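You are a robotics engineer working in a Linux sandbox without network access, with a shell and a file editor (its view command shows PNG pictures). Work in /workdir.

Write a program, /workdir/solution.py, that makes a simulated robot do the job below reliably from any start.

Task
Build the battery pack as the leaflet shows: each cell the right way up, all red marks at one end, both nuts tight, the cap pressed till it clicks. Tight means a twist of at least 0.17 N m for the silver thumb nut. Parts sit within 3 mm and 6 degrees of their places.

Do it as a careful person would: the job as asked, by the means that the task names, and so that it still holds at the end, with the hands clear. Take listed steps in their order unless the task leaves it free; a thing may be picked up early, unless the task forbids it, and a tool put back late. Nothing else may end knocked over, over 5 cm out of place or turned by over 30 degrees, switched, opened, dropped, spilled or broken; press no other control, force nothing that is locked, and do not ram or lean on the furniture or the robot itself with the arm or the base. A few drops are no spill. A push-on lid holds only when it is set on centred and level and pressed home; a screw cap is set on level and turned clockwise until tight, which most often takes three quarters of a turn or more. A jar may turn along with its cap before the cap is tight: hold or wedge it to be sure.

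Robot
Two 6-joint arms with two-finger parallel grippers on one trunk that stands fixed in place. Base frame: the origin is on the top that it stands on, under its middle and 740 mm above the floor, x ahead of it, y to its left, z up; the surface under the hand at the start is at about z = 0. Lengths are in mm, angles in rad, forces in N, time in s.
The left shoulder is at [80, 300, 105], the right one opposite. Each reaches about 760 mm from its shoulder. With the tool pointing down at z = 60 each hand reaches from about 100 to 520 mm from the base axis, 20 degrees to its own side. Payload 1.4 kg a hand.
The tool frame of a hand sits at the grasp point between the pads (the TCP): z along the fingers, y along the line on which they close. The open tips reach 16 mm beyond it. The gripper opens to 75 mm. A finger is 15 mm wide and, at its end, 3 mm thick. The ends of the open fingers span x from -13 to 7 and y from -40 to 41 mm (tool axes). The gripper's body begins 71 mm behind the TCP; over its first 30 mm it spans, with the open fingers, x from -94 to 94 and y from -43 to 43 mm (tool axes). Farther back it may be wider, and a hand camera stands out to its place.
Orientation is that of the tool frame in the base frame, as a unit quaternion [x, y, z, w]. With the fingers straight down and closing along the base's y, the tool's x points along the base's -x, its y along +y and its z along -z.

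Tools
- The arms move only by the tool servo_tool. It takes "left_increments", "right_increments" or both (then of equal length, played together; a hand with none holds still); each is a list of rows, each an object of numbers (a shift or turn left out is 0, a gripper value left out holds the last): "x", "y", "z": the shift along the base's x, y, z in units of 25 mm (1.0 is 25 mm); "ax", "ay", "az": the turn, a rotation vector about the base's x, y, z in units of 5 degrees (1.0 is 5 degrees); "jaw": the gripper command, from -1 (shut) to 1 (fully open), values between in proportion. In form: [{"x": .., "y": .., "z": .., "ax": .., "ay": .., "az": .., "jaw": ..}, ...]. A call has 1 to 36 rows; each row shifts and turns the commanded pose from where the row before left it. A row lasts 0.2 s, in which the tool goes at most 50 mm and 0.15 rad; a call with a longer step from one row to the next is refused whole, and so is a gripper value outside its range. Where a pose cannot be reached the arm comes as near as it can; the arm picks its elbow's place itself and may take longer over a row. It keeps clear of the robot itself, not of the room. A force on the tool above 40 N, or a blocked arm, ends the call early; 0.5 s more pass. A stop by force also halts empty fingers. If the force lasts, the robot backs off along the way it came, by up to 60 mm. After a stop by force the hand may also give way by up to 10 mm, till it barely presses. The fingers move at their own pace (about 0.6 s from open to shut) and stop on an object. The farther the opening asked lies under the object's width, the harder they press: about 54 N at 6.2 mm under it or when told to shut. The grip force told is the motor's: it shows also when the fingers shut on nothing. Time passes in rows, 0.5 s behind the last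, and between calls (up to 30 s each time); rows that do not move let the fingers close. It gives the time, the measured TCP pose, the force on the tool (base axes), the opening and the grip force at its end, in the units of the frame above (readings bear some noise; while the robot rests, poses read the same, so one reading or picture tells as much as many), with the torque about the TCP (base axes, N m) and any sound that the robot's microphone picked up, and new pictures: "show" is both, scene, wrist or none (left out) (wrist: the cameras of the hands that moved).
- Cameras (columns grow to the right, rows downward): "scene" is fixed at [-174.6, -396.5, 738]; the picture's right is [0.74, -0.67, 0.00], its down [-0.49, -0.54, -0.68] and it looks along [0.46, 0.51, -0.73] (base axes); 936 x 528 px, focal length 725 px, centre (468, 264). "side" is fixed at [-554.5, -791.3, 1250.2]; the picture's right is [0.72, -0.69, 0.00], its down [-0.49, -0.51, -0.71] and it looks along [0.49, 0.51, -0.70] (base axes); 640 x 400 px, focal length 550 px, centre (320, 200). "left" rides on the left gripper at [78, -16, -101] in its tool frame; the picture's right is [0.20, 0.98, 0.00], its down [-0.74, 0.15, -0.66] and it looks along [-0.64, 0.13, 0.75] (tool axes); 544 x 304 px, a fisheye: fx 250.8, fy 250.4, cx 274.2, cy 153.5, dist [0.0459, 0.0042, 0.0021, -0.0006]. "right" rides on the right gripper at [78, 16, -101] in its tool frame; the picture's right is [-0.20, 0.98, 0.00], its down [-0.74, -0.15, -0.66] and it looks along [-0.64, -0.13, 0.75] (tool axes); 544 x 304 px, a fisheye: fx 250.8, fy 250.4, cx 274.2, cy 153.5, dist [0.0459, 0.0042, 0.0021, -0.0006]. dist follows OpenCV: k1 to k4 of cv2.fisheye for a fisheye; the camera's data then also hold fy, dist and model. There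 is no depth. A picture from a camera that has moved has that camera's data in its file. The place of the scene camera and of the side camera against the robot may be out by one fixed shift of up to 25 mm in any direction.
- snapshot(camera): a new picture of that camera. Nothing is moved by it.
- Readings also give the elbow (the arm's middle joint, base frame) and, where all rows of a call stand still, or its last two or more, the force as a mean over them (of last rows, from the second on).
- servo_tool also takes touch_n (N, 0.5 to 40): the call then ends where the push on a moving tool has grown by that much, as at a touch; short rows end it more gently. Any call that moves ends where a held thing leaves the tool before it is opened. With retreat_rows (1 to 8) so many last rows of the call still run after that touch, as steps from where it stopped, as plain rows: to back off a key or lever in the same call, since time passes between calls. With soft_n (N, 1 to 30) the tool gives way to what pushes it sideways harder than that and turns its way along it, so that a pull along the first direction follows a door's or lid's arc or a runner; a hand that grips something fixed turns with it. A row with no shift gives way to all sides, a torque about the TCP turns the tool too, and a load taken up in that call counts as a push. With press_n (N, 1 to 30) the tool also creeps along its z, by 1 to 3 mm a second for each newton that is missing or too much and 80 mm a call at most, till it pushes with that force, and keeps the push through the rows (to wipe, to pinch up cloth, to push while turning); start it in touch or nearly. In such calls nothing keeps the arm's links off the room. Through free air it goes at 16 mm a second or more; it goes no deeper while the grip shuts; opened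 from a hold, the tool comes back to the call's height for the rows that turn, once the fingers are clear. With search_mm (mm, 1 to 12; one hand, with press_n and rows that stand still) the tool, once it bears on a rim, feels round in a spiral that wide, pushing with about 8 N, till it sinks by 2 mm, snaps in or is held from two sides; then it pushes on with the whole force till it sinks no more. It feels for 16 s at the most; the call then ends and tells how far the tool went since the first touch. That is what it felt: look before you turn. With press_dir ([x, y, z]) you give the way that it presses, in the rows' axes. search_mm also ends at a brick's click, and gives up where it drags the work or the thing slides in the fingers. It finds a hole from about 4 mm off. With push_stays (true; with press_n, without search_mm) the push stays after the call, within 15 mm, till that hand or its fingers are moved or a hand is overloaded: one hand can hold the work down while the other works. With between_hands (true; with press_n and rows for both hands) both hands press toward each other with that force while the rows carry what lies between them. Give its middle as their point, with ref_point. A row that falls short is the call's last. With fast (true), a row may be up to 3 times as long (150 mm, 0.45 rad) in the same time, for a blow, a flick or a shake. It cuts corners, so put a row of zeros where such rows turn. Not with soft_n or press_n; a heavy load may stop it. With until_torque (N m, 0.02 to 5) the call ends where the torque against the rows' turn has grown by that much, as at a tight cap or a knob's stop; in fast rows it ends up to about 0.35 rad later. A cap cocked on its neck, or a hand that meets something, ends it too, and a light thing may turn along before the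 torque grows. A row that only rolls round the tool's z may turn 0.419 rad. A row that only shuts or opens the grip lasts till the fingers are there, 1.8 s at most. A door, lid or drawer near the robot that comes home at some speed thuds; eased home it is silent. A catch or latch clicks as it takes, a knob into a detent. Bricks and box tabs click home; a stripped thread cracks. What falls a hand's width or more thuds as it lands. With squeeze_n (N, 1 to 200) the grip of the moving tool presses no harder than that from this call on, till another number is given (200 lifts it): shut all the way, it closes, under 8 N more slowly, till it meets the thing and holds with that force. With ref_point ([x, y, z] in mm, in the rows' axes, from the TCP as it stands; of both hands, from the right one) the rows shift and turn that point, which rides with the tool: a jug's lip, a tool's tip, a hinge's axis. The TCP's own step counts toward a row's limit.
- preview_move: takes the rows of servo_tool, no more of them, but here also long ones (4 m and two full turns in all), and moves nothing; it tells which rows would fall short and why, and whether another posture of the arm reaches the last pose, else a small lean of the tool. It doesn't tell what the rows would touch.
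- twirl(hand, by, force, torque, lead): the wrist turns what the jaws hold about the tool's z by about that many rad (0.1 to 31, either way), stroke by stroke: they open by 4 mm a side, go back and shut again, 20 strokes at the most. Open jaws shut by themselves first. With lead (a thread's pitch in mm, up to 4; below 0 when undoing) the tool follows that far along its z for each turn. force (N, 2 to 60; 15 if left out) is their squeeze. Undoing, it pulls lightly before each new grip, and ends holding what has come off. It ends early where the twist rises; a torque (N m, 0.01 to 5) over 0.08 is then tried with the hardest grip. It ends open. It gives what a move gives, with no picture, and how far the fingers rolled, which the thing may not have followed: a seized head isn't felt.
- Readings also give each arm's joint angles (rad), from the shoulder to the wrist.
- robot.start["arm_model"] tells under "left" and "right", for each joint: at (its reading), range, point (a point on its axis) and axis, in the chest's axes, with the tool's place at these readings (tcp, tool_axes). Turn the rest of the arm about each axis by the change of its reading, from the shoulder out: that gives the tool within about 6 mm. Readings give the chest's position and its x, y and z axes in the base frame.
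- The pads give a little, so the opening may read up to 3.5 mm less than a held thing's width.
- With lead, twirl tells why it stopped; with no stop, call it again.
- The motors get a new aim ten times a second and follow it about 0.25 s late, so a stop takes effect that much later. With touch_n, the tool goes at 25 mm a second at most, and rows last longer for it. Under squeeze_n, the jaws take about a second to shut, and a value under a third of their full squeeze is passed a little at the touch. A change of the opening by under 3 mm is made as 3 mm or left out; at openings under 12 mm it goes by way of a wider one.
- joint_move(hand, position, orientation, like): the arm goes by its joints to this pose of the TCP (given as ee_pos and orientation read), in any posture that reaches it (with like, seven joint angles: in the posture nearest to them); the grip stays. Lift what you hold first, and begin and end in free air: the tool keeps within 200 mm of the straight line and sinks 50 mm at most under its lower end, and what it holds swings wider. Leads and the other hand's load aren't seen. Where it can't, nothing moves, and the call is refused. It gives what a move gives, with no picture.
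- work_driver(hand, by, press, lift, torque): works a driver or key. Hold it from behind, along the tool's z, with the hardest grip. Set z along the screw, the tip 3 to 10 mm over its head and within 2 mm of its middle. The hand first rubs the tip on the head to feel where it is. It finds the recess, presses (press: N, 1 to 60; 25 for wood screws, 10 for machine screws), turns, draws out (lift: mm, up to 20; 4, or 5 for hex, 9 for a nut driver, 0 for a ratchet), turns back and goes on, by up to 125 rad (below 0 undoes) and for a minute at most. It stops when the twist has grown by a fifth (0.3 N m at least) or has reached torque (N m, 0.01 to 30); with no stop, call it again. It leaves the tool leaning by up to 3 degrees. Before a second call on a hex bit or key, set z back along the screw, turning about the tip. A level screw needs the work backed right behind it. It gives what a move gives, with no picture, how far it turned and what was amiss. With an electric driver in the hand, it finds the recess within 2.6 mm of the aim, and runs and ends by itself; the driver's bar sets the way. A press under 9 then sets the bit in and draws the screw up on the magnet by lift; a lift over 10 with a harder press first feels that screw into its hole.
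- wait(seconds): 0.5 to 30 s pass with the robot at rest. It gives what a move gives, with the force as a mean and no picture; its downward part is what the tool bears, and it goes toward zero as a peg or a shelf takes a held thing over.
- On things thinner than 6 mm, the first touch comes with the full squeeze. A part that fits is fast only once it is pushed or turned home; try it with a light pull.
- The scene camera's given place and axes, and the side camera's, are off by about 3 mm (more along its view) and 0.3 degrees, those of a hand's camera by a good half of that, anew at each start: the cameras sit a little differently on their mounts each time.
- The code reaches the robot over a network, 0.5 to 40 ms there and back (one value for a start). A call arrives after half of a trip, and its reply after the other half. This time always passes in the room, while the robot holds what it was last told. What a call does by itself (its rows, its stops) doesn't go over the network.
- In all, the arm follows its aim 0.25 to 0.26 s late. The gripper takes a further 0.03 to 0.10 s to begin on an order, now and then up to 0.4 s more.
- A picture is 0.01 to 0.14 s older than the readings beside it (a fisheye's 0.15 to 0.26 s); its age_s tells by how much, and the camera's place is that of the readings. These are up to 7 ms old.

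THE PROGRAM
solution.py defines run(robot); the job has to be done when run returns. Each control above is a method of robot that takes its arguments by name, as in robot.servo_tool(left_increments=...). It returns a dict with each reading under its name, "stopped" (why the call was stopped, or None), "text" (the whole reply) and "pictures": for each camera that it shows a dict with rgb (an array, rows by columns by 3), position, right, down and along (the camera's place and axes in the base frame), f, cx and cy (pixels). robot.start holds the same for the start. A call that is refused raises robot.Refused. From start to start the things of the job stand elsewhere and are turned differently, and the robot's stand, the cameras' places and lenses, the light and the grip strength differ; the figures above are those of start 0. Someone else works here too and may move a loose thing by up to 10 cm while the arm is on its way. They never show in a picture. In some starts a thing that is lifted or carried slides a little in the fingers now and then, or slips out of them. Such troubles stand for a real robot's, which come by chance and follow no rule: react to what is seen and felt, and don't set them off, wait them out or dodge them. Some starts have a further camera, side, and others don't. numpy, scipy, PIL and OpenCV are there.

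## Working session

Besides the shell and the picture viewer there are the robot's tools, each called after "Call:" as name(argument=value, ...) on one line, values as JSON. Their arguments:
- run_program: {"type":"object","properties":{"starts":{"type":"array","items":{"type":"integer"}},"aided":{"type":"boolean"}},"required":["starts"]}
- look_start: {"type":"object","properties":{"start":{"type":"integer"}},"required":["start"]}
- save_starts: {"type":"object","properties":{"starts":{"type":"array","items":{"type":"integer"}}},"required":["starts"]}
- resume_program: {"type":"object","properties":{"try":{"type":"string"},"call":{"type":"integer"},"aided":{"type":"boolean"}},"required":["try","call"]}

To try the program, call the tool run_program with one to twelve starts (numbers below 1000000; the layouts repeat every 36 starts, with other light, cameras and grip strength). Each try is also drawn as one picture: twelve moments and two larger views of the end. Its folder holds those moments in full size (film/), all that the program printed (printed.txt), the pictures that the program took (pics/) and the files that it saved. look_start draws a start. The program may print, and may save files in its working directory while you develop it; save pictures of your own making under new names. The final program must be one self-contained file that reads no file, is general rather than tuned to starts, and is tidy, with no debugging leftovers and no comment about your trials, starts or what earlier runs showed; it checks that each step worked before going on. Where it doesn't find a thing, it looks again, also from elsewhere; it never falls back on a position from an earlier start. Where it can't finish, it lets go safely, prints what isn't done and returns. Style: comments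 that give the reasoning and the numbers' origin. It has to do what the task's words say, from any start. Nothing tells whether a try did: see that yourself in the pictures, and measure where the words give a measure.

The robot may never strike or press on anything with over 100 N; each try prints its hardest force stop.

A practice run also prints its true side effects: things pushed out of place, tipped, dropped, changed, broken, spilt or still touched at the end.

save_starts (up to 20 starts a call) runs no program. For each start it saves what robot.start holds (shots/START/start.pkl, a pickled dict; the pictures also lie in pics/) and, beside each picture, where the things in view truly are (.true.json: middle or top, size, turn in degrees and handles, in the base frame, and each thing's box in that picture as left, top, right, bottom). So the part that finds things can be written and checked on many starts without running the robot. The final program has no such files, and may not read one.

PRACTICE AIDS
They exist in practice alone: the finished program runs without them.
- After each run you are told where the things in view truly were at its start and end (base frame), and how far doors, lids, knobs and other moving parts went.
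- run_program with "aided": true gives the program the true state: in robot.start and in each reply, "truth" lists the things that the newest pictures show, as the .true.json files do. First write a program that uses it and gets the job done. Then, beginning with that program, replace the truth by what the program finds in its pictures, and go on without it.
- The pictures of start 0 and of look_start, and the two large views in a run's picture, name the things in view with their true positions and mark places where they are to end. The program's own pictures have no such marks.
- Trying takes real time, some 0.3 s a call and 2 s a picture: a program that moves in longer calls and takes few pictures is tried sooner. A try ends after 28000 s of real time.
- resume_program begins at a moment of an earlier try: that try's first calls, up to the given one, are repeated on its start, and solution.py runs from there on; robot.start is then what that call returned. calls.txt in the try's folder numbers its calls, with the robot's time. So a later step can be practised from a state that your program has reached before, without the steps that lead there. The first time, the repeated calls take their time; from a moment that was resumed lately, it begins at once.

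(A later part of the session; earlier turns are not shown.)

```bash
cd /workdir; cat src/40_fit.py src/45_belief.py
```

```text
# ------------------------------------------------------ fitting to pictures

STEP = 0.5          # px between the samples of a profile across an edge
RACK = cuboid((-50, 50), (-50, 50), (0, 18))        # hides the foot of a standing cell or panel
GREY_IDS = [COLOUR_NAMES.index(name) for name in ("any", "dark", "pale")]


class Trace:
    """A shape's visible edges in one view, each with the picture's edges that lie across it."""

    def __init__(self, view, shape, M, blockers):
        eye = view.camera[:3, 3]
        s = shape.facing(carry(inv(M), eye))
        self.view, self.possible = view, len(s)
        at = carry(M, s[:, :3])
        keep = view.inside(view.project(at)) & (carry(inv(view.camera), at)[:, 2] > 10)
        s, at = s[keep], at[keep]
        at = at + 2 * unit(eye - at)
        self.s = s[~hidden(eye, at, view.robot, 1.5) & ~hidden(eye, at, blockers, 0.3)]

    def lay(self, M):
        """Pixel, inward normal and the change across the edge for a twist of the part."""
        at, local = self.s[:, :3], inv(self.view.camera) @ M
        self.uv = self.view.pixels(carry(local, at))
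        moves = np.stack([self.view.pixels(carry(local, at + 0.01 * e)) - self.uv for e in np.eye(3)], -1) / 0.01
        self.tangent = unit(np.einsum("nij,nj->ni", moves, self.s[:, 3:6]))
        normal = self.tangent[:, ::-1] * (-1, 1)
        across = np.einsum("ni,nij->nj", normal, moves)
        sign = np.sign((across * self.s[:, 6:9]).sum(1))[:, None]
        self.normal, across = normal * sign, across * sign
        self.J = np.c_[across, np.cross(at, across)]

    def scan(self, reach):
        """Offsets across each edge, and there the merit and exact place of any edge in the picture."""
        offsets = np.arange(-reach - 2, reach + 2.01, STEP)
        uv = self.uv[:, None] + offsets[:, None] * self.normal[:, None]
        light = sum(sample(self.view.linear(), uv + t * self.tangent[:, None]) for t in (-1, 0, 1)) / 3

        def part(a, k):
            return a[:, 4 + k:a.shape[1] - 4 + k]

        slope = np.linalg.norm(part(light, 2) + part(light, 1) - part(light, -1) - part(light, -2), axis=2)
        contrast = part(light, 3) ** 0.4545 - part(light, -3) ** 0.4545
        merit = ramp(np.linalg.norm(contrast, axis=2), 0.06, 0.22)
        lighter = self.s[:, 17:18]
        merit *= (lighter == 0) | (lighter * contrast[..., 2] > 0)
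        inner, outer = self.s[:, 15].astype(int), self.s[:, 16].astype(int)
        for k in set(inner) | set(outer):
            rows = (inner == k) | (outer == k)
            grade = sample(self.view.colour(COLOUR_NAMES[k]), uv[rows])
            within, without = part(grade, 4), part(grade, -4)
            own, beyond = (inner[rows] == k)[:, None], (outer[rows] == k)[:, None]
            # A coloured face must end at its outline; of a grey one that cannot be told.
            ends = own & (outer[rows] == 0)[:, None] & (k not in GREY_IDS)
            merit[rows] *= (np.where(own, np.minimum(1, 1.5 * within), 1)
                            * np.where(beyond, np.minimum(1, 0.2 + 1.5 * without), 1)
                            * np.where(ends, 1 - 0.8 * without, 1))
        before, after = np.roll(slope, 1, 1), np.roll(slope, -1, 1)
        peak = (slope >= before) & (slope > after)
        peak[:, [0, -1]] = False
        exact = offsets[4:-4] + STEP * np.clip(0.5 * (before - after) / (before - 2 * slope + after - 1e-9), -1, 1)
        return merit * peak, exact


class Fit:
    """A part's pose as pictures show it, near a guess whose twist has the covariance `prior`."""

    def __init__(self, views, shape, guess, prior, blockers=(), blur=1.0):
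        self.pose, self.information = guess, np.zeros((6, 6))
        self.quality = self.count = self.shown = 0
        if shape in (SHAPES["cell"], SHAPES["panel"]) and tilt(guess) < 0.5:
            blockers = list(blockers) + [(shift(*guess[:2, 3]), RACK)]
        self.traces = [t for t in (Trace(v, shape, guess, blockers) for v in views) if len(t.s) >= 6]
        if not self.traces:
            return
        spread = prior
        for _ in range(2):
            spread = self.search(spread, guess, prior)
        self.traces = [t for t in (Trace(v, shape, self.pose, blockers) for v in views) if len(t.s) >= 6]
        for width in (1.5, 0.9) if self.traces else ():
            self.polish(guess, prior, width * blur)

    def lay(self):
        for trace in self.traces:
            trace.lay(self.pose)
        return np.concatenate([trace.J for trace in self.traces])

    def search(self, spread, guess, prior):
        """Draws twists at random, keeps those that put the most edges on edges, and narrows in."""
        J = self.lay()
        reach = int(np.clip(3 * np.sqrt(np.mean((J @ spread * J).sum(1))), 4, 26))
        peaks = np.concatenate([t.scan(reach)[0] for t in self.traces]).astype(np.float32)
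        rows = RNG.permutation(len(J))[:260]
        J, peaks, start = J[rows], peaks[rows], log(inv(guess) @ self.pose)
        mean, cov, penalty = np.zeros(6), spread, np.linalg.inv(prior)
        for _ in range(5):
            width = max(0.8, 0.3 * np.sqrt(np.mean((J @ cov * J).sum(1))))
            soft = cv2.GaussianBlur(peaks, (0, 0), width / STEP, sigmaY=0.01) * (width / STEP * 2.5)
            soft = np.pad(np.minimum(soft, 1), ((0, 0), (1, 1)))
            twists = mean + RNG.standard_normal((500, 6)) @ np.linalg.cholesky(cov + 1e-12 * np.eye(6)).T
            twists[0] = mean
            index = np.clip(np.rint((twists @ J.T + reach) / STEP).astype(int) + 1, 0, soft.shape[1] - 1)
            total = twists + start
            score = soft[np.arange(len(J)), index].mean(1) - 0.004 * (total @ penalty * total).sum(1)
            best = twists[np.argsort(-score)[:25]]
            mean, cov = best[:12].mean(0), 0.8 * np.cov(best.T) + 0.2 * cov
        self.pose = self.pose @ exp(mean)
        return 0.85 * cov + 0.15 * spread

    def polish(self, guess, prior, width):
        J = self.lay()
        merit, exact = (np.concatenate(a) for a in zip(*(t.scan(4) for t in self.traces)))
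        pick = np.arange(len(J)), (merit * np.exp(-0.5 * (exact / (1.5 * width)) ** 2)).argmax(1)
        merit, offset = merit[pick], exact[pick]
        start, twist, penalty = log(inv(guess) @ self.pose), np.zeros(6), np.linalg.inv(prior)
        for _ in range(5):
            miss = offset - J @ twist
            weight = merit / (1 + (2 * miss / width) ** 2)
            # Neighbouring samples err alike, so each counts as if it were good to a pixel only.
            self.information = (J.T * weight) @ J
            twist = np.linalg.solve(self.information + penalty, (J.T * weight) @ offset - penalty @ start)
        self.pose = self.pose @ exp(twist)
        self.offset, self.weight = offset - J @ twist, weight
        self.count, self.shown = len(J), len(J) / sum(t.possible for t in self.traces)
        self.quality = float(np.mean(merit * (np.abs(self.offset) < 1.2 * width)))
# ------------------------------------------------------------------ belief
# The joints are read at the motors. A link truly stands off its reading by a constant, by a sag
# under its load and by a wobble that changes as the arm moves. One Kalman filter holds these, the
# cameras' mounts and all parts, so that every picture betters all that it bears on.

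WOBBLE = np.array([0.12, 0.12, 0.12, 0.15, 0.15, 0.15]) * DEG
ARM_BLOCKS = {"offset": np.full(6, 2 * DEG), "sag": np.array([0.01, 0.15, 0.2, 0.5, 0.5, 0.5]) * DEG,
              "wobble": WOBBLE, "mount": np.sqrt(np.diag(spread(1.5, 1.5, 1.5, 0.2, 0.2, 0.2)))}
FIT_FLOOR = spread(0.12, 0.12, 0.2, 0.15, 0.15, 0.1)      # what a fit is out by however good it is


class Thing:
    """A part. Its pose is given in its parent: the room (None), a hand, or the case."""

    def __init__(self, kind, M, slot):
        self.kind, self.pose, self.slot = kind, M, slot
        self.parent = self.place = None

    @property
    def shape(self):
        return SHAPES[self.kind]


class Belief:
    def __init__(self, start):
        self.mounts = {hand: camera_mount(start, hand) for hand in HANDS}
        self.joints = {hand: read_joints(start, hand) for hand in HANDS}
        sigmas = np.tile(np.concatenate(list(ARM_BLOCKS.values())), 2)
        self.arms, self.cov = np.zeros(len(sigmas)), np.diag(sigmas ** 2)
        self.things, self.white = [], {}

    @staticmethod
    def block(hand, name):
        first = 6 * (len(ARM_BLOCKS) * HANDS.index(hand) + list(ARM_BLOCKS).index(name))
        return slice(first, first + 6)

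    def error(self, hand, q):
        offset, sag, wobble = (self.arms[self.block(hand, name)] for name in ("offset", "sag", "wobble"))
        return offset + sag * gravity_torques(q, hand) + wobble

    def true_joints(self, hand, q=None):
        q = self.joints[hand] if q is None else q
        return q + self.error(hand, q)

    def mount(self, hand):
        return self.mounts[hand] @ exp(self.arms[self.block(hand, "mount")])

    def where(self, what):
        """The true pose of the room, a hand's tool or a thing."""
        if what is None:
            return np.eye(4)
        return fk(self.true_joints(what), what) if what in HANDS else self.where(what.parent) @ what.pose

    def jacobian(self, what):
        """Its twist, in its own axes, for each unknown."""
        J = np.zeros((6, len(self.cov)))
        if what in HANDS:
            twists = joint_twists(self.true_joints(what), what)
            J[:, self.block(what, "offset")] = J[:, self.block(what, "wobble")] = twists
            J[:, self.block(what, "sag")] = twists * gravity_torques(self.joints[what], what)
        elif what is not None:
            J = adjoint(inv(what.pose)) @ self.jacobian(what.parent)
            J[:, what.slot] = np.eye(6)
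        return J

    def camera_jacobian(self, hand):
        J = adjoint(inv(self.mount(hand))) @ self.jacobian(hand)
        J[:, self.block(hand, "mount")] = np.eye(6)
        return J

    def aim(self, view):
        """Tells a view where its camera and the robot stood."""
        joints = {hand: self.true_joints(hand, view.joints[hand]) for hand in HANDS}
        view.camera = fk(joints[view.hand], view.hand) @ self.mount(view.hand)
        view.robot = [body for hand in HANDS
                      for body in arm_solids(joints[hand], hand, view.widths[hand], hand != view.hand)]
        view.white = self.white.get(view.hand)

    def follow(self, joints):
        """The arms have moved: each joint's wobble is forgotten over some degrees of its travel."""
        for hand in HANDS:
            travel = np.abs(joints[hand] - self.joints[hand])
            keep, rows = np.exp(-(travel + 0.3 * travel.max()) / (12 * DEG)), self.block(hand, "wobble")
            self.arms[rows] *= keep
            self.cov[rows] *= keep[:, None]
            self.cov[:, rows] *= keep
            self.cov[rows, rows] += np.diag((1 - keep ** 2) * WOBBLE ** 2)
        self.joints = dict(joints)

    def add(self, kind, M, cov):
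        n = len(self.cov)
        self.cov = np.pad(self.cov, (0, 6))
        self.things.append(Thing(kind, M, slice(n, n + 6)))
        self.reset(self.things[-1], None, M, cov)
        return self.things[-1]

    def reset(self, thing, parent, M, cov):
        thing.parent, thing.pose = parent, M
        self.cov[thing.slot] = self.cov[:, thing.slot] = 0
        self.cov[thing.slot, thing.slot] = cov

    def shake(self, thing, cov):
        self.cov[thing.slot, thing.slot] += cov

    def hand_to(self, thing, parent, cov):
        """Gives a thing another parent where it stands."""
        M = inv(self.where(parent)) @ self.where(thing)
        F = np.eye(len(self.cov))
        F[thing.slot] = self.jacobian(thing) - adjoint(inv(M)) @ self.jacobian(parent)
        self.cov = F @ self.cov @ F.T
        thing.parent, thing.pose = parent, M
        self.shake(thing, cov)

    def correct(self, step):
        self.arms = self.arms + step[:len(self.arms)]
        for thing in self.things:
            thing.pose = thing.pose @ exp(step[thing.slot])

    def learn(self, J, miss, sigmas):
        """Takes in that J times the unknowns' change is `miss`, give or take the sigmas."""
        gain = self.cov @ J.T @ np.linalg.inv(J @ self.cov @ J.T + np.diag(np.square(sigmas)))
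        self.cov = self.cov - gain @ J @ self.cov
        self.cov = (self.cov + self.cov.T) / 2
        self.correct(gain @ miss)

    def rest(self, thing, z, sigma_z, sigma_tilt):
        """Takes in that a thing stands upright with its origin at this height."""
        M = self.where(thing)
        J = np.kron(np.eye(2), M[:3, :3]) @ self.jacobian(thing)
        self.learn(J[2:5], np.r_[z - M[2, 3], np.cross(M[:3, 2] * np.sign(M[2, 2]), EZ)[:2]],
                   (sigma_z, sigma_tilt * DEG, sigma_tilt * DEG))

    def bodies(self, but=()):
        return [(self.where(t), solid) for t in self.things if t not in but for solid in t.shape.solids]

    def observe(self, view, thing, need=0.45):
        """Fits a thing in a view taken as the arms now stand, and takes the fit in if it is good."""
        self.aim(view)
        M = self.where(thing)
        J = self.jacobian(thing) - adjoint(inv(M) @ view.camera) @ self.camera_jacobian(view.hand)
        prior = J @ self.cov @ J.T + FIT_FLOOR
        fit = Fit([view], thing.shape, M, prior, self.bodies(but=[thing]))
        fit.good = fit.quality >= need and fit.count >= 14
        if fit.good:
            gain = self.cov @ J.T @ np.linalg.inv(prior)
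            self.cov = self.cov - gain @ (prior - np.linalg.inv(np.linalg.inv(prior) + fit.information)) @ gain.T
            self.cov = (self.cov + self.cov.T) / 2
            self.correct(gain @ log(inv(M) @ fit.pose))
        return fit
```

```bash
cd /workdir; cat src/50_survey.py src/70_scene.py
```

```text
# ------------------------------------------------------------------ survey

# The table as far as the arms reach it, in maps of 2 mm cells; a row is one x.
CELL = 2.0
MAP_X, MAP_Y = np.arange(-40, 680, CELL), np.arange(-720, 800, CELL)
MAP_XY = grid(MAP_X, MAP_Y).reshape(len(MAP_X), len(MAP_Y), 2)
IN_REACH = np.any([np.linalg.norm(MAP_XY - arm_base(hand)[:2], axis=-1) < 620 for hand in HANDS], 0)


def map_window(view, reach=400):
    x, y = view.camera[:2, 3]
    return (slice(*np.searchsorted(MAP_X, (x - reach, x + reach))),
            slice(*np.searchsorted(MAP_Y, (y - reach, y + reach))))


def map_pixels(view, z):
    """The window of the map that a view covers, its pixels at height z, and how well each is seen."""
    window = map_window(view)
    xy = MAP_XY[window]
    points = np.concatenate([xy, np.full(xy.shape[:2] + (1,), z)], -1)
    uv = view.project(points)
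    steep = unit(view.camera[:3, 3] - points)[..., 2]
    return window, uv, (sample(view.free(), uv) > 0.99) * view.inside(uv) * ramp(steep, 0.6, 1) ** 2


def matched_rays(views):
    """Pairs of sight lines to the same speck, found in the pictures laid flat on the table."""
    sift, found = cv2.SIFT_create(500, contrastThreshold=0.03), []
    for view in views:
        window, uv, seen = map_pixels(view, 10)
        flat = sample(cv2.cvtColor(view.rgb, cv2.COLOR_RGB2GRAY), uv)
        mask = cv2.erode((seen > 0).astype(np.uint8), np.ones((9, 9)))
        # Laid flat, all pictures are turned alike, so the specks need no angle.
        keys = [cv2.KeyPoint(*k, 0, 1, o) for *k, o in sorted({(*k.pt, k.size, k.octave)
                                                               for k in sift.detect(flat, mask)})]
        keys, codes = sift.compute(flat, keys)
        if keys:
            at = np.array([k.pt for k in keys])[:, ::-1] * CELL + MAP_XY[window][0, 0]
            found.append((view, at, unit(codes), view.rays(view.project(np.c_[at, np.full(len(at), 10)]))))
    pairs = []
    for (a, at_a, code_a, rays_a), (b, at_b, code_b, rays_b) in itertools.combinations(found, 2):
        likeness = code_a @ code_b.T * (np.linalg.norm(at_a[:, None] - at_b, axis=2) < 70)
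        best, ranked = likeness.argmax(1), np.sort(likeness, 1)
        good = (ranked[:, -1] > 0.88) & (likeness.argmax(0)[best] == np.arange(len(best)))
        good &= 1 - ranked[:, -1] < 0.6 * (1 - ranked[:, -2])
        pairs += [(views.index(a), views.index(b), rays_a[i], rays_b[best[i]]) for i in np.nonzero(good)[0]]
    return [np.array(column) for column in zip(*pairs)]


def calibrate(views, belief):
    """Finds the arms' errors, and each view's own, that make matched sight lines meet."""
    ia, ib, rays_a, rays_b = matched_rays(views)

    def misses(a, b, slack):
        ea, eb = a[ia, :3, 3], b[ib, :3, 3]
        ra, rb = np.einsum("nij,nj->ni", a[ia, :3, :3], rays_a), np.einsum("nij,nj->ni", b[ib, :3, :3], rays_b)
        # Most specks are some 8 mm high. Another height only shifts the two along one line.
        gap = (ea + ra * (8 - ea[:, 2:]) / ra[:, 2:] - eb - rb * (8 - eb[:, 2:]) / rb[:, 2:])[:, :2]
        drift = ra[:, :2] / ra[:, 2:] - rb[:, :2] / rb[:, 2:]
        along = unit(drift)
        return np.r_[(gap[:, 0] * along[:, 1] - gap[:, 1] * along[:, 0]) / slack,
                     (gap * along).sum(1) / (slack + 10 * np.linalg.norm(drift, axis=1))]

    n, start = len(belief.arms), belief.arms.copy()
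    prior = np.diag(np.r_[np.zeros(n), np.tile(1 / WOBBLE ** 2, len(views))])
    prior[:n, :n] = np.linalg.inv(belief.cov[:n, :n])
    x = np.zeros(len(prior))
    for slack in (16, 12, 9, 6, 4, 3, 2, 1.5, 1.5, 1.5, 1.5, 1.5):
        chain = np.zeros((len(views), 6, len(x)))
        for i, view in enumerate(views):
            own, wobble = slice(n + 6 * i, n + 6 * i + 6), belief.block(view.hand, "wobble")
            belief.arms = start + x[:n]
            belief.arms[wobble] = x[own]
            belief.joints = dict(view.joints)
            belief.aim(view)
            chain[i, :, :n] = belief.camera_jacobian(view.hand)[:, :n]
            chain[i, :, own], chain[i, :, wobble] = chain[i, :, wobble], 0
        cameras = np.array([view.camera for view in views])
        miss, J = misses(cameras, cameras, slack), 0
        for k in range(6):
            moved = cameras @ exp(1e-5 * np.eye(6)[k])
            J = (J + (misses(moved, cameras, slack) - miss)[:, None] / 1e-5 * chain[np.tile(ia, 2), k]
                 + (misses(cameras, moved, slack) - miss)[:, None] / 1e-5 * chain[np.tile(ib, 2), k])
        weight = 1 / (1 + miss ** 2) ** 2
        information = (J.T * weight) @ J + prior
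        x -= np.linalg.solve(information, (J.T * weight) @ miss + prior @ x)
    # One speck is in many pairs, so the result is less sure than their number says.
    belief.cov[:n, :n] = np.linalg.inv(0.1 * information + 0.9 * prior)[:n, :n]
    belief.arms = start + x[:n]


class Mosaics:
    """Colour grades of all survey pictures, laid on level planes and averaged."""

    def __init__(self, views):
        self.views, self.laid, self.maps = views, {}, {}

    def __call__(self, colour, z):
        if z not in self.laid:
            self.laid[z] = [map_pixels(view, z) for view in self.views]
        if (colour, z) not in self.maps:
            total, weight = np.zeros((2,) + MAP_XY.shape[:2], np.float32)
            for view, (window, uv, seen) in zip(self.views, self.laid[z]):
                seen = seen * (0.15 if view.dazzled() else 1)
                total[window] += seen * sample(view.colour(colour), uv)
                weight[window] += seen
            self.maps[colour, z] = total / (weight + 1e-4)
        return self.maps[colour, z]


def boxes(*spans):
    return lambda x, y: np.any([(x0 <= x) & (x <= x1) & (y0 <= y) & (y <= y1) for x0, x1, y0, y1 in spans], 0)


def discs(r, *centres):
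    return lambda x, y: np.any([np.hypot(x - cx, y - cy) <= r for cx, cy in centres or [(0, 0)]], 0)


def without(a, b):
    return lambda x, y: a(x, y) & ~b(x, y)


def border(half_x, half_y, gap=3, width=5):
    a, b = half_x + gap, half_y + gap
    return without(boxes((-a - width, a + width, -b - width, b + width)), boxes((-a, a, -b, b)))


MARKS = boxes((-68, -52, 13, 24), (-68, -52, -24, -13))
BETWEEN_MARKS = boxes((-68, -52, -8, 8), (-46, -36, -26, 26))
SLAB = without(boxes((-68, 68, -27, 27)), MARKS)
HOLES = discs(7, *CELL_HOLES)
WEB = without(SLAB, discs(11, *CELL_HOLES))
LYING = turn(y=np.pi / 2)

# How a part shows from above: its kind, its pose, the turn after which it looks the same, and clues.
# A clue is a colour, a height, where that colour is, where it is not, and the step that counts in full.
LOOKS = (
    ("case", shift(), 360, (("red", 30, MARKS, BETWEEN_MARKS, 0.6), ("dark", 30, WEB, None, 1),
                            ("light", 30, WEB, HOLES, 0.25))),
    ("cover", shift(z=6), 360, (("red", 14, MARKS, BETWEEN_MARKS, 0.6), ("dark", 14, SLAB, None, 1),
                                ("brass", 22, boxes((-20, -4, -4, 4)), SLAB, 0.6))),
    ("board", shift(z=6), 360, (("red", 8, MARKS, BETWEEN_MARKS, 0.6), ("green", 8, SLAB, border(70, 29), 0.8))),
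    ("frame", shift(z=4), 180, (("light", 8, WEB, HOLES, 0.6), ("pale", 8, WEB, None, 1))),
    ("red plate", shift(), 180, (("red", 8, boxes((-8, 8, -19, 19)), border(10, 22), 0.8),)),
    ("blue plate", shift(), 180, (("blue", 8, boxes((-20, 20, -19, 19)), None, 1),)),
    ("black plate", shift(), 180, (("black", 8, boxes((-7, 7, -18, 18)), border(10, 22), 0.7),
                                   ("brass", 8, discs(4), boxes((-6, 6, 7, 17), (-6, 6, -17, -7)), 0.4))),
    ("nut", shift(), 0, (("light", 8, without(discs(10), discs(5)), discs(2.5), 0.6),
                         ("light", 8, without(discs(10), discs(5)), without(discs(17), discs(13)), 0.5))),
    ("cap", shift(), 180, (("orange", 8, boxes((-10, 10, -6, 6)), border(10, 6), 0.8),)),
    ("cell", shift(z=36), 0, (("red", 62, discs(9), without(discs(22), discs(15)), 0.7),)),
    ("cell", shift(z=14) @ LYING, 360, (("teal", 14, boxes((-32, 19, -8, 8)), border(32, 9), 0.8),
                                        ("red", 14, boxes((21, 32, -8, 8)), None, 0.8))),
    ("panel", shift(z=6), 180, (("yellow", 46, boxes((-44, 44, -2, 2)), border(45, 9), 0.6),)),
)


def candidates(mosaics, period, clues, most):
    """The best places and headings for a look, as (score, pose)."""
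    def kernel(region, angle):
        axis = np.arange(-88, 88.1, 1.0)
        x, y = np.meshgrid(axis, axis, indexing="ij")
        c, s = np.cos(angle), np.sin(angle)
        mask = cv2.blur(region(c * x + s * y, c * y - s * x).astype(np.float32), (3, 3))[::2, ::2]
        return mask / mask.sum()

    best, best_angle = np.zeros((2,) + MAP_XY.shape[:2], np.float32)
    for angle in np.arange(0, max(period, 1), 9) * DEG:
        score = 1
        for colour, z, inside, outside, full in clues:
            k = kernel(inside, angle) - (kernel(outside, angle) if outside else 0)
            cut = 44 - np.abs(np.array(np.nonzero(k)) - 44).max()
            k = k[cut:89 - cut, cut:89 - cut]
            score = score * np.clip(cv2.filter2D(mosaics(colour, z), -1, k) / full, 0.03, 1.2)
        best_angle[score > best] = angle
        best = np.maximum(best, score)
    best, out = best ** (1 / len(clues)) * IN_REACH, []
    for _ in range(most):
        at = np.unravel_index(best.argmax(), best.shape)
        if best[at] < 0.25:
            break
        out.append((float(best[at]), shift(*MAP_XY[at]) @ turn(z=best_angle[at])))
        cv2.circle(best, (int(at[1]), int(at[0])), 9, 0, -1)
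    return out


def best_views(views, M, most):
    def merit(view):
        uv = view.project(carry(M, grid((-25, 0, 25), (-25, 0, 25), (10,))))
        return (np.mean(view.inside(uv) * sample(view.free(), uv)) ** 2 * (0.5 if view.dazzled() else 1)
                / np.linalg.norm(view.camera[:3, 3] - M[:3, 3]))
    return sorted(views, key=merit, reverse=True)[:most]


WOOD_TOP = 14       # the trays, racks and stands are about this high
COUNTS = {**dict.fromkeys(SHAPES, 1), "cell": 8, "panel": 2, "nut": 2}


def middle(kind, M):
    return carry(M, SHAPES[kind].solids[0].centre if kind != "cell" else np.zeros(3))


def detect(views, wanted, fixed):
    """Kinds and poses of up to so many loose parts of each kind; `fixed` are bodies known to be there."""
    mosaics, fits, found = Mosaics(views), [], []
    for kind, rest, period, clues in LOOKS:
        for score, M in candidates(mosaics, period, clues, wanted[kind] + 5) if wanted[kind] else ():
            slab = SHAPES[kind].solids[0].radius > 60       # these may lie aslant on other things
            prior = spread(3, 3, 5, 7, 5, 5) if slab else spread(2, 2, 3, 4, 4, 5)
            fit = Fit(best_views(views, M, 4), SHAPES[kind], M @ rest, prior, fixed, 1.2)
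            fits.append((fit.quality * np.sqrt(min(score, 1)), kind, fit.pose))
    bodies = list(fixed)
    for merit, kind, M in sorted(fits, key=lambda f: -f[0]):
        centre = middle(kind, M)
        taken = any(solid.distance(carry(inv(B), centre)) < 1.5 for B, solid in bodies)
        if merit > 0.33 and not taken and sum(k == kind for k, *_ in found) < wanted[kind]:
            found.append((kind, M, merit))
            bodies += [(M, solid) for solid in SHAPES[kind].solids]
    return found


def terrain(views, bodies):
    """A height for each cell of the map that all else than the parts is taken to stay under."""
    table, wood, weight = np.zeros((3,) + MAP_XY.shape[:2], np.float32)
    under = np.zeros(MAP_XY.shape[:2], np.uint8)
    outlines = [carry(M, solid.corners) for M, solid in bodies]
    for corners in outlines:
        cells = (corners[:, :2] - MAP_XY[0, 0])[:, ::-1] / CELL
        cv2.fillConvexPoly(under, cv2.convexHull(np.rint(cells).astype(np.int32)), 1)
    for view in views:
        parts = np.zeros(view.rgb.shape[:2], np.uint8)
        for corners in outlines:
            uv = view.project((corners[:, None] + corners).reshape(-1, 3) / 2)
            if view.inside(uv, -20).any():
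                cv2.fillConvexPoly(parts, cv2.convexHull(np.rint(uv).astype(np.int32)), 1)
        window, uv, seen = map_pixels(view, 4)
        seen = seen * (sample(cv2.dilate(parts, np.ones((7, 7))), uv) == 0) * (0.15 if view.dazzled() else 1)
        table[window] += seen * sample(view.colour("table"), uv)
        wood[window] += seen * sample(view.colour("wood"), uv)
        weight[window] += seen
    under = cv2.dilate(under, np.ones((7, 7))) > 0
    table, wood = table / (weight + 1e-3), wood / (weight + 1e-3)
    unknown = ((table + wood < 0.5) & ~under).astype(np.uint8)
    unknown = cv2.morphologyEx(unknown, cv2.MORPH_OPEN, np.ones((3, 3)))
    # Pale paper passes for table, so a leaflet, far off and wide, is taken to fill all behind its front.
    far = cv2.morphologyEx(unknown * (MAP_XY[..., 0] > 470), cv2.MORPH_CLOSE, np.ones((5, 21)))
    front = cv2.morphologyEx(np.maximum.accumulate(far, 0), cv2.MORPH_OPEN, np.ones((1, 100)))
    unknown |= front
    # Things stand no taller than they look wide from several sides; the leaflet slopes at some 65 degrees.
    inward = cv2.distanceTransform(unknown, cv2.DIST_L2, 5) * CELL
    wooden = cv2.morphologyEx(((wood > 0.4) & ~under).astype(np.uint8), cv2.MORPH_OPEN, np.ones((2, 2)))
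    return np.maximum(np.minimum(unknown * (8 + 2.4 * inward), 300), wooden * WOOD_TOP)
# ----------------------------------------------------------- looking round

def parked(hand):
    return np.array([0.25 * SIDE[hand], -0.35, 0.1, 1.4, 0, 0])


def survey_postures(hand):
    """With the wrist bent so, the camera looks straight down from some 360 mm, past the shut fingers."""
    for bend, bases in ((-1, (10, 35, 62, -15, -42)), (1, (-62, -35, -10, 15, 42))):
        for i, base in enumerate(bases):
            shoulder, elbow = ((0.25, -0.2), (-0.1, 0.2))[i % 2]
            yield np.array([base * DEG, shoulder, elbow, 1.45, 0.72 * bend, 1.6 * bend + 0.2 * SIDE[hand]])


class Scene(Arms):
    """Adds the finding of the parts."""

    def both(self, postures, **options):
        stop = self.play({hand: self.joint_rows(hand, [postures[hand]]) for hand in HANDS},
                         dict.fromkeys(HANDS, 0), **options)
        if stop:
            raise Stuck(f"the arms stopped while looking round: {stop}")

    def loose(self, kind=None):
        return [t for t in self.belief.things if t.parent is None and t.kind != "case" and kind in (None, t.kind)]

    def survey(self):
        """Looks over the whole table and finds all loose parts anew."""
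        belief, views = self.belief, []
        high = np.array([0.2, -0.35, 1.45, 0, 0])
        if belief.white:
            for hand in HANDS:
                self.travel(hand, np.r_[0, high])
        else:
            self.both({hand: np.r_[belief.joints[hand][0], high] for hand in HANDS})
        for postures in zip(*map(survey_postures, HANDS)):
            self.both(dict(zip(HANDS, postures)))
            views += self.look(*HANDS)
        self.both({hand: parked(hand) for hand in HANDS})
        now = dict(belief.joints)
        if not belief.white:
            belief.white = {hand: table_colour([v for v in views if v.hand == hand]) for hand in HANDS}
            calibrate(views, belief)
        else:
            calibrate(views, copy.deepcopy(belief))
        for view in views:
            view.maps.clear()
        for thing in self.loose():
            belief.things.remove(thing)
        wanted = {kind: n - sum(t.kind == kind for t in belief.things) for kind, n in COUNTS.items()}
        for kind, M, _ in detect(views, wanted, belief.bodies()):
            thing = belief.add(kind, M, spread(3, 3, 4, 4, 4, 3))
            if kind == "case":
                belief.rest(thing, 0, 0.2, 0.1)
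        self.ground = terrain(views, belief.bodies())
        # The large parts, of known size, tell the arms' errors better than specks can.
        for view in views:
            belief.follow(view.joints)
            for thing in belief.things:
                if thing.kind in ("case", "frame", "cover") and view in best_views(views, belief.where(thing), 6):
                    belief.observe(view, thing, 0.6)
        belief.follow(now)
```

```bash
cd /workdir; cat src/60_motion.py src/80_plan.py
```

```text
# ------------------------------------------------------------------ motion

ROW_TIME = 0.2
ROW_SHIFT, ROW_TURN = 46, 0.14          # just under what a row may do
FULL_OPEN = 75


class Stuck(Exception):
    """A move or a step cannot go on as it was planned."""


def gap(bodies, points, limit=20.0):
    """The least distance from the bodies to the points, up to a limit."""
    for M, solid in bodies:
        off = points - carry(M, solid.centre)
        near = points[np.einsum("ij,ij->i", off, off) < (solid.radius + max(limit, 0)) ** 2]
        if len(near):
            limit = min(limit, solid.distance((near - M[:3, 3]) @ M[:3, :3]).min())
    return limit


ARM_SKINS = {solid: solid.skin(9) for solid in
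             [s for _, s in FINGERS + list(ARM_BODY)] + HAND_BODY + list(CAMERA_BOX.values())}


class Room:
    """What one arm has to keep clear of; the other arm as it stands, or in the posture `beside`."""

    def __init__(self, arms, hand, but=(), beside=None):
        belief, other = arms.belief, OTHER[hand]
        self.hand = hand
        clouds = [carry(belief.where(t), t.shape.skin) for t in belief.things if t not in but and t.parent != hand]
        near = arm_solids(belief.true_joints(other) if beside is None else beside, other, arms.width(other))
        near.append((link_poses(belief.true_joints(hand), hand)[0], ARM_BODY[0][1]))
        clouds += [carry(M, ARM_SKINS[solid]) for M, solid in near] + [arms.mast]
        land = np.c_[MAP_XY[::2, ::2].reshape(-1, 2), arms.ground[::2, ::2].ravel()]
        self.wood = land[land[:, 2] == WOOD_TOP]
        self.hard = np.concatenate(clouds + [land[(land[:, 2] > 0) & (land[:, 2] != WOOD_TOP)]])

    def clearance(self, q, width, load=(), wood=False):
        """The room left round the arm at true joints q; the fingertips may reach the table."""
        bodies = arm_solids(q, self.hand, width)[2:]
        tool = fk(q, self.hand)
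        points = self.wood if wood else self.hard
        points = points[np.abs(points[:, :2] - tool[:2, 3]).max(1) < 330]
        tips = [b for b in bodies if b[1].corners[:, 2].max() == TIP]
        bulk = [b for b in bodies if b[1].corners[:, 2].max() != TIP]
        lowest = min(carry(M, solid.corners)[:, 2].min() for M, solid in bulk)
        # Far from the fingertips the shapes and their places are less sure, hence the 2 mm.
        return gap(tips + [(tool @ M, solid) for M, solid in load], points, min(gap(bulk, points), lowest + 4) - 2)


def eased(count):
    """Fractions of a way for so many rows, gentle at both ends."""
    t = np.arange(1, count + 1) / count
    return 0.35 * t + 0.65 * (0.5 - 0.5 * np.cos(np.pi * t))


class Arms:
    """Moves the two arms, to true poses, and keeps the belief in step with the readings."""

    def __init__(self, robot):
        self.robot, self.reply = robot, robot.start
        self.belief = Belief(robot.start)
        self.aims = {hand: read_pose(robot.start, hand) for hand in HANDS}      # where the rows have left off
        self.ground = np.zeros(MAP_XY.shape[:2])
        # The scene camera's mast rises from the origin toward a knee under the camera.
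        lean = unit(np.asarray(robot.start["pictures"]["scene"]["position"]) - (0, 0, 250))
        pole = [ring + (0, 0, 60) + t * lean for t in range(0, 500, 15) for ring, *_ in Shape.ring(0, 0, 0, 40, 14)]
        self.mast = np.concatenate([pole, prism(0, 0, 58, (0, 60), 16).skin(8)])

    def width(self, hand):
        return self.reply[hand + "_gripper_width"]

    def held(self, hand):
        return next((t for t in self.belief.things if t.parent == hand), None)

    def load(self, hand):
        thing = self.held(hand)
        return [(thing.pose, solid) for solid in thing.shape.solids] if thing else []

    def call(self, tool, **arguments):
        try:
            self.reply = getattr(self.robot, tool)(**arguments)
        except self.robot.Refused as refusal:
            raise Stuck(f"{tool} was refused: {refusal}") from refusal
        self.belief.follow({hand: read_joints(self.reply, hand) for hand in HANDS})
        return self.reply

    def play(self, paths, widths=None, **options):
        """Runs poses, as the readings would give them, as rows. Returns why it stopped early, or None."""
        count = max(map(len, paths.values()))
        for first in range(0, count, 36):
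            arguments = {}
            for hand, path in paths.items():
                rows = arguments[hand + "_increments"] = []
                for M in (list(path) + [path[-1]] * (count - len(path)))[first:first + 36]:
                    step = np.r_[(M - self.aims[hand])[:3, 3] / 25, rotvec(M @ inv(self.aims[hand])) / (5 * DEG)]
                    rows.append(dict(zip(("x", "y", "z", "ax", "ay", "az"), step.tolist())))
                    self.aims[hand] = M
                if hand in (widths or {}):
                    rows[0]["jaw"] = float(np.clip(2 * widths[hand] / FULL_OPEN - 1, -1, 1))
            reply = self.call("servo_tool", **arguments, **options)
            short = "out of reach" in reply["text"]
            for hand in paths:
                if reply["stopped"] or short or "press_n" in options or "soft_n" in options:
                    self.aims[hand] = read_pose(reply, hand)
            if reply["stopped"] or short:
                return reply["stopped"] or "out of reach"
        return None

    def as_read(self, hand, M):
        """The joint readings at which the tool truly has this pose."""
        q = ik(M, hand)
        if joint_room(q) < -0.06:
            raise Stuck("a pose is out of reach")
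        return q - self.belief.error(hand, q)

    def joint_rows(self, hand, postures, pace=1.0):
        knots = np.array([ik(self.aims[hand], hand)] + list(postures))
        knots[0] = self.belief.joints[hand] if np.isnan(knots[0]).any() else knots[0]
        fine = np.concatenate([np.linspace(a, b, 12, endpoint=False) for a, b in zip(knots, knots[1:])] + [knots[-1:]])
        poses = [fk(q, hand) for q in fine]
        effort = np.cumsum([0] + [max(np.linalg.norm((b - a)[:3, 3]) / ROW_SHIFT,
                                      np.linalg.norm(rotvec(b @ inv(a))) / ROW_TURN, 1e-6)
                                  for a, b in zip(poses, poses[1:])])
        at = effort[-1] * eased(int(1.42 * effort[-1] / pace) + 2)
        return [fk(q, hand) for q in np.stack([np.interp(at, effort, column) for column in fine.T], 1)]

    def route(self, hand, goal, width):
        """True postures that lead to a goal posture with room to spare."""
        room, start, load = Room(self, hand), self.belief.true_joints(hand), self.load(hand)

        def clear(q):
            low = min([carry(fk(q, hand) @ M, s.corners)[:, 2].min() for M, s in load] + [fk(q, hand)[2, 3] - TIP])
            return min(room.clearance(q, width, load), low - WOOD_TOP + 12)

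        def tightest(way, floor):
            least = 20
            for a, b in zip([start] + way, way):
                for q in np.linspace(a, b, int(np.abs(b - a) @ (24, 22, 20, 12, 10, 6)) + 2)[1:]:
                    # Near its ends a way need have no more room than they have.
                    ends = [c - 1.5 + 12 * np.abs(q - end).max() for end, c in ((start, first), (goal, last))]
                    least = min(least, clear(q) - min(12, *ends))
                    if least < floor:
                        return least
            return least

        def raised(q, by):
            return np.clip(q - by * np.array([0, 0.55, 0.45, 0, 0, 0]), Q_LOW + 0.1, Q_HIGH - 0.1)

        first, last = clear(start), clear(goal)
        ways = [[goal]] + [[raised(start, a), raised(goal, b), goal] for a, b in
                           ((0.15, 0.15), (0.35, 0.35), (0.35, 0), (0, 0.35), (0.6, 0.6))]
        for _ in range(25):
            via = raised((start + goal) / 2, 0.4) + RNG.normal(0, 0.3, 6)
            ways.append([raised(start, 0.2), np.clip(via, Q_LOW + 0.1, Q_HIGH - 0.1), raised(goal, 0.2), goal])
        best, best_way = -7, None
        for way in ways:
            spare = tightest(way, best)
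            if spare > best:
                best, best_way = spare, way
            if spare >= 0:
                break
        if best_way is None:
            raise Stuck("there is no free way for the arm")
        return best_way

    def travel(self, hand, goal, width=None):
        """Goes through free air to a true pose or posture."""
        goal = ik(goal, hand) if goal.ndim == 2 else goal
        if joint_room(goal) < -0.06:
            raise Stuck("a pose is out of reach")
        way = self.route(hand, goal, max(self.width(hand), width or 0))
        postures = [np.clip(q - self.belief.error(hand, q), Q_LOW + 0.01, Q_HIGH - 0.01) for q in way]
        stop = self.play({hand: self.joint_rows(hand, postures)}, None if width is None else {hand: width})
        if stop:
            raise Stuck(f"the {hand} arm stopped on its way: {stop}")

    def line(self, hand, goal, speed):
        """Rows straight from where the rows left off to a pose in reading terms, at so many mm a second."""
        start = self.aims[hand]
        count = max(np.linalg.norm((goal - start)[:3, 3]) / (speed * ROW_TIME),
                    1.5 * np.linalg.norm(rotvec(goal @ inv(start))) / ROW_TURN)
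        return [blend(start, goal, t) for t in eased(int(count) + 1)]

    def glide(self, hand, goal, speed=70, width=None, **options):
        """Goes straight to a true pose. Returns why it stopped early, or None."""
        rows = self.line(hand, fk(self.as_read(hand, goal), hand), speed)
        return self.play({hand: rows}, None if width is None else {hand: width}, **options)

    def settle(self, hand, goal, tolerance=1.0, tries=5, reach=20):
        """Friction leaves the tool a millimetre or two off. Small steps work that off, sideways above all,
        for the held part or else the fingertips, out to `reach` from their middle."""
        held = self.held(hand)
        tip = np.array([0, 0, TIP]) if held is None else held.pose[:3, 3]
        for _ in range(tries):
            now = self.belief.where(hand)
            off, turned = carry(now, tip) - carry(goal, tip), rotvec(now @ inv(goal))
            if np.linalg.norm(off[:2]) + reach * abs(turned[2]) < tolerance and abs(off[2]) < max(tolerance, 1.3):
                return True
            step = self.aims[hand] @ exp(0.7 * log(inv(now) @ goal))
            if joint_room(ik(step, hand)) < 0.005 or self.play({hand: [step]}):
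                break
        return False

    def jaws(self, hand, width, **options):
        self.play({hand: [self.aims[hand]] * 2}, {hand: width}, **options)
        return self.width(hand)

    def look(self, *hands):
        self.play({hand: [self.aims[hand]] for hand in hands}, show="wrist")
        views = [View(self.reply, hand) for hand in hands]
        for view in views:
            self.belief.aim(view)
        return views
# ---------------------------------------------------------------- planning

class Grip:
    """A way to hold a part: the tool's pose in the part's axes and the width between the pads."""

    def __init__(self, tool, width, spare, cost):
        self.tool, self.width, self.cost = tool, width, cost
        self.open = min(width + 2 * spare, FULL_OPEN)


PITCHES = (0, 8, 16, 24, 32, 42, -12, -24)      # degrees; above 0 the fingers lean away from the camera
ROUND = range(0, 360, 15)
ACROSS, ALONG = (0, 180), (90, 270)


def grips(z, width, headings, offsets=(0,), pitches=PITCHES, spare=7, base=np.eye(4), cost=0.0):
    """Grips from above whose fingertips, 15 mm wide, end at height z."""
    return [Grip(base @ shift(x, 0, z + 7 * abs(np.sin(p * DEG))) @ turn(z=h * DEG) @ turn(y=-p * DEG) @ DOWN
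                 @ shift(x=1.5, z=-TIP), width, spare, cost + (p / 30) ** 2 + (x / 40) ** 2)
            for x in offsets for h in headings for p in pitches]


SLAB_OFFSETS = (0, 14, -14, 28, -28, 42, -42)
GRIPS = {
    "case": grips(12, 58, ACROSS, SLAB_OFFSETS, spare=9),
    "panel": grips(30, 2, ACROSS, (0, 14, -14, 26, -26), spare=9),
    "cell": grips(CELL_HALF - 14, 18, ROUND),
    "frame": grips(-1, 58, ACROSS, SLAB_OFFSETS, spare=9),
    "board": grips(-2, 58, ACROSS, SLAB_OFFSETS, spare=9),
    "cover": grips(1, 58, ACROSS, SLAB_OFFSETS, spare=9),
    "red plate": grips(4, 33.4, ACROSS) + grips(4, 15, ALONG),
    "black plate": grips(4, 33.4, ACROSS) + grips(4, 15, ALONG),
    "blue plate": grips(4, 33.4, ACROSS) + grips(4, 39, ALONG),
    "nut": grips(1, 24, ROUND, pitches=(0,)),
    "cap": grips(3.5, 12.6, ACROSS) + grips(3.5, 21, ALONG, cost=0.5),
}
FLIP = turn(x=np.pi)
# Cells are held at the red end (1) or the other (-1). A lying one is taken beyond the cradle's rails.
END_GRIPS = {1: GRIPS["cell"], -1: grips(CELL_HALF - 14, 18, ROUND, base=FLIP)}
SIDE_GRIPS = {end: grips(-3.5, 18, ACROSS, (30 * end,), base=inv(LYING)) for end in (1, -1)}


def likenesses(kind):
    """The turns about its z after which a part is the same."""
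    return [turn(z=a * DEG) for a in {"cell": ROUND, "nut": ROUND, "case": (0,), "board": (0,), "cover": (0,)}
            .get(kind, ACROSS)]


class Place:
    """Where a part belongs in the case. Heights are those of its underside, over the table."""

    def __init__(self, kind, x, y, seat, entry, above, flipped=False, release=None):
        self.kind, self.x, self.y, self.flipped = kind, x, y, flipped
        self.seat, self.entry, self.above = seat, entry, above
        self.release = seat if release is None else release

    def pose(self, z):
        M = shift(self.x, self.y, z + (CELL_HALF if self.kind == "cell" else 0))
        return M @ FLIP if self.flipped else M


def leaflet():
    """The leaflet's steps 2 to 10, in order. Rows of cells count from the case's red end."""
    return ([Place("panel", 0, y, 12, CASE_TOP, 66) for y in (SLOT_Y, -SLOT_Y)]
            + [Place("cell", x, y, 4.5, CASE_TOP, 74, flipped=x in (-12, 36), release=21) for x, y in CELL_HOLES]
            + [Place("frame", 0, 0, SLEEVE_TOP, STUD_TOP, 110)]
            + [Place(kind, x, 0, 69, 72, 90) for kind, x in (("red plate", -36), ("blue plate", 0), ("black plate", 36))]
            + [Place("board", 0, 0, 81, STUD_TOP, 110), Place("cover", 0, 0, 84.5, STUD_TOP, 110)]
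            + [Place("nut", x, 0, 93.5, STUD_TOP, 110) for x in STUDS]
            + [Place("cap", PLUG_X, 0, 93.5, 102, 110)])


def strain(poses, hand):
    """A cost for tool poses near the joints' stops; infinite beyond them."""
    room = joint_room(ik(poses, hand))
    return np.where(room > 0.05, 2 * ramp(room, 0.25, 0.05) ** 2, np.inf)


def backed(tool, by, up=EZ):
    """A tool pose drawn back upward, but in the plane of its fingers."""
    y = tool[..., :3, 1]
    out = tool.copy()
    out[..., :3, 3] += by * unit(up - (y @ up)[..., None] * y)
    return out


class Planner:
    """Rates poses of a hand that handles a thing. The other arm is parked, or `beside` it as it takes it."""

    def __init__(self, arms, hand, thing, beside=None):
        self.hand, self.thing, self.known = hand, thing, {}
        self.room = Room(arms, hand, [thing], parked(OTHER[hand]))
        self.taking = self.room if beside is None else Room(arms, hand, [thing], beside)

    def crowding(self, poses, width, taking=True):
        """A cost for too little room round the hand; infinite where it would hit something."""
        key = (np.round(poses, 1).tobytes(), width)
            room, postures = self.taking if taking else self.room, ik(poses, self.hand)
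            hard = min(room.clearance(q, width) for q in postures)
            soft = room.clearance(postures[0], width, wood=True) if taking and hard > -0.5 else 9
            self.known[key] = 3 * ramp(hard, 7, 0) ** 2 + 2 * ramp(soft, 3, -3) if hard > -0.5 else np.inf

    def fits(self, grip):
        """Whether the part itself leaves room for the hand's body."""
        return gap([(grip.tool @ M, s) for M, s in hand_solids(self.hand, grip.width)[len(FINGERS):]],
                   self.thing.shape.skin) > 4

    def put_down(self, grip, ways, bound=np.inf):
        """The cheapest of some ways, each a stack of the part's poses from its place up: cost, number."""
        poses = ways @ grip.tool
        costs, best = strain(poses, self.hand).max(1), (bound, None)
        for i in np.argsort(costs):
            if costs[i] >= best[0]:
                break
            best = min(best, (costs[i] + self.crowding(poses[i], grip.width + 6, False), i), key=lambda b: b[0])
        return best

    def serves(self, choices, ways):
        """The least cost of putting a cell in, however it came into the hand."""
        return min(grip.cost + self.put_down(grip, ways)[0] for grip in choices[:len(PITCHES)])

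    def carry(self, choices, source, ways=None, bound=np.inf, up=EZ):
        """The cheapest grip with which the part can be taken and put down: cost, grip."""
        tools = source @ np.array([grip.tool for grip in choices])
        picks = np.stack([backed(tools, by, up) for by in (0, 15, LIFT)], 1)
        first = strain(picks, self.hand).max(1) + [grip.cost for grip in choices]
        least = first.copy()
        for i in np.nonzero(np.isfinite(first))[0] if ways is not None else ():
            least[i] += strain(ways @ choices[i].tool, self.hand).max(1).min()
        best = bound, None
        for i in np.argsort(least):
            if least[i] >= best[0]:
                break
            if self.fits(choices[i]):
                cost = first[i] + self.crowding(picks[i], choices[i].open)
                if ways is not None and cost < best[0]:
                    more, way = self.put_down(choices[i], ways, best[0] - cost)
                    cost += np.inf if way is None else more
                best = min(best, (cost, choices[i]), key=lambda b: b[0])
        return best


LIFT = 42       # clear of racks and stands, and far enough off to see a part whole
```

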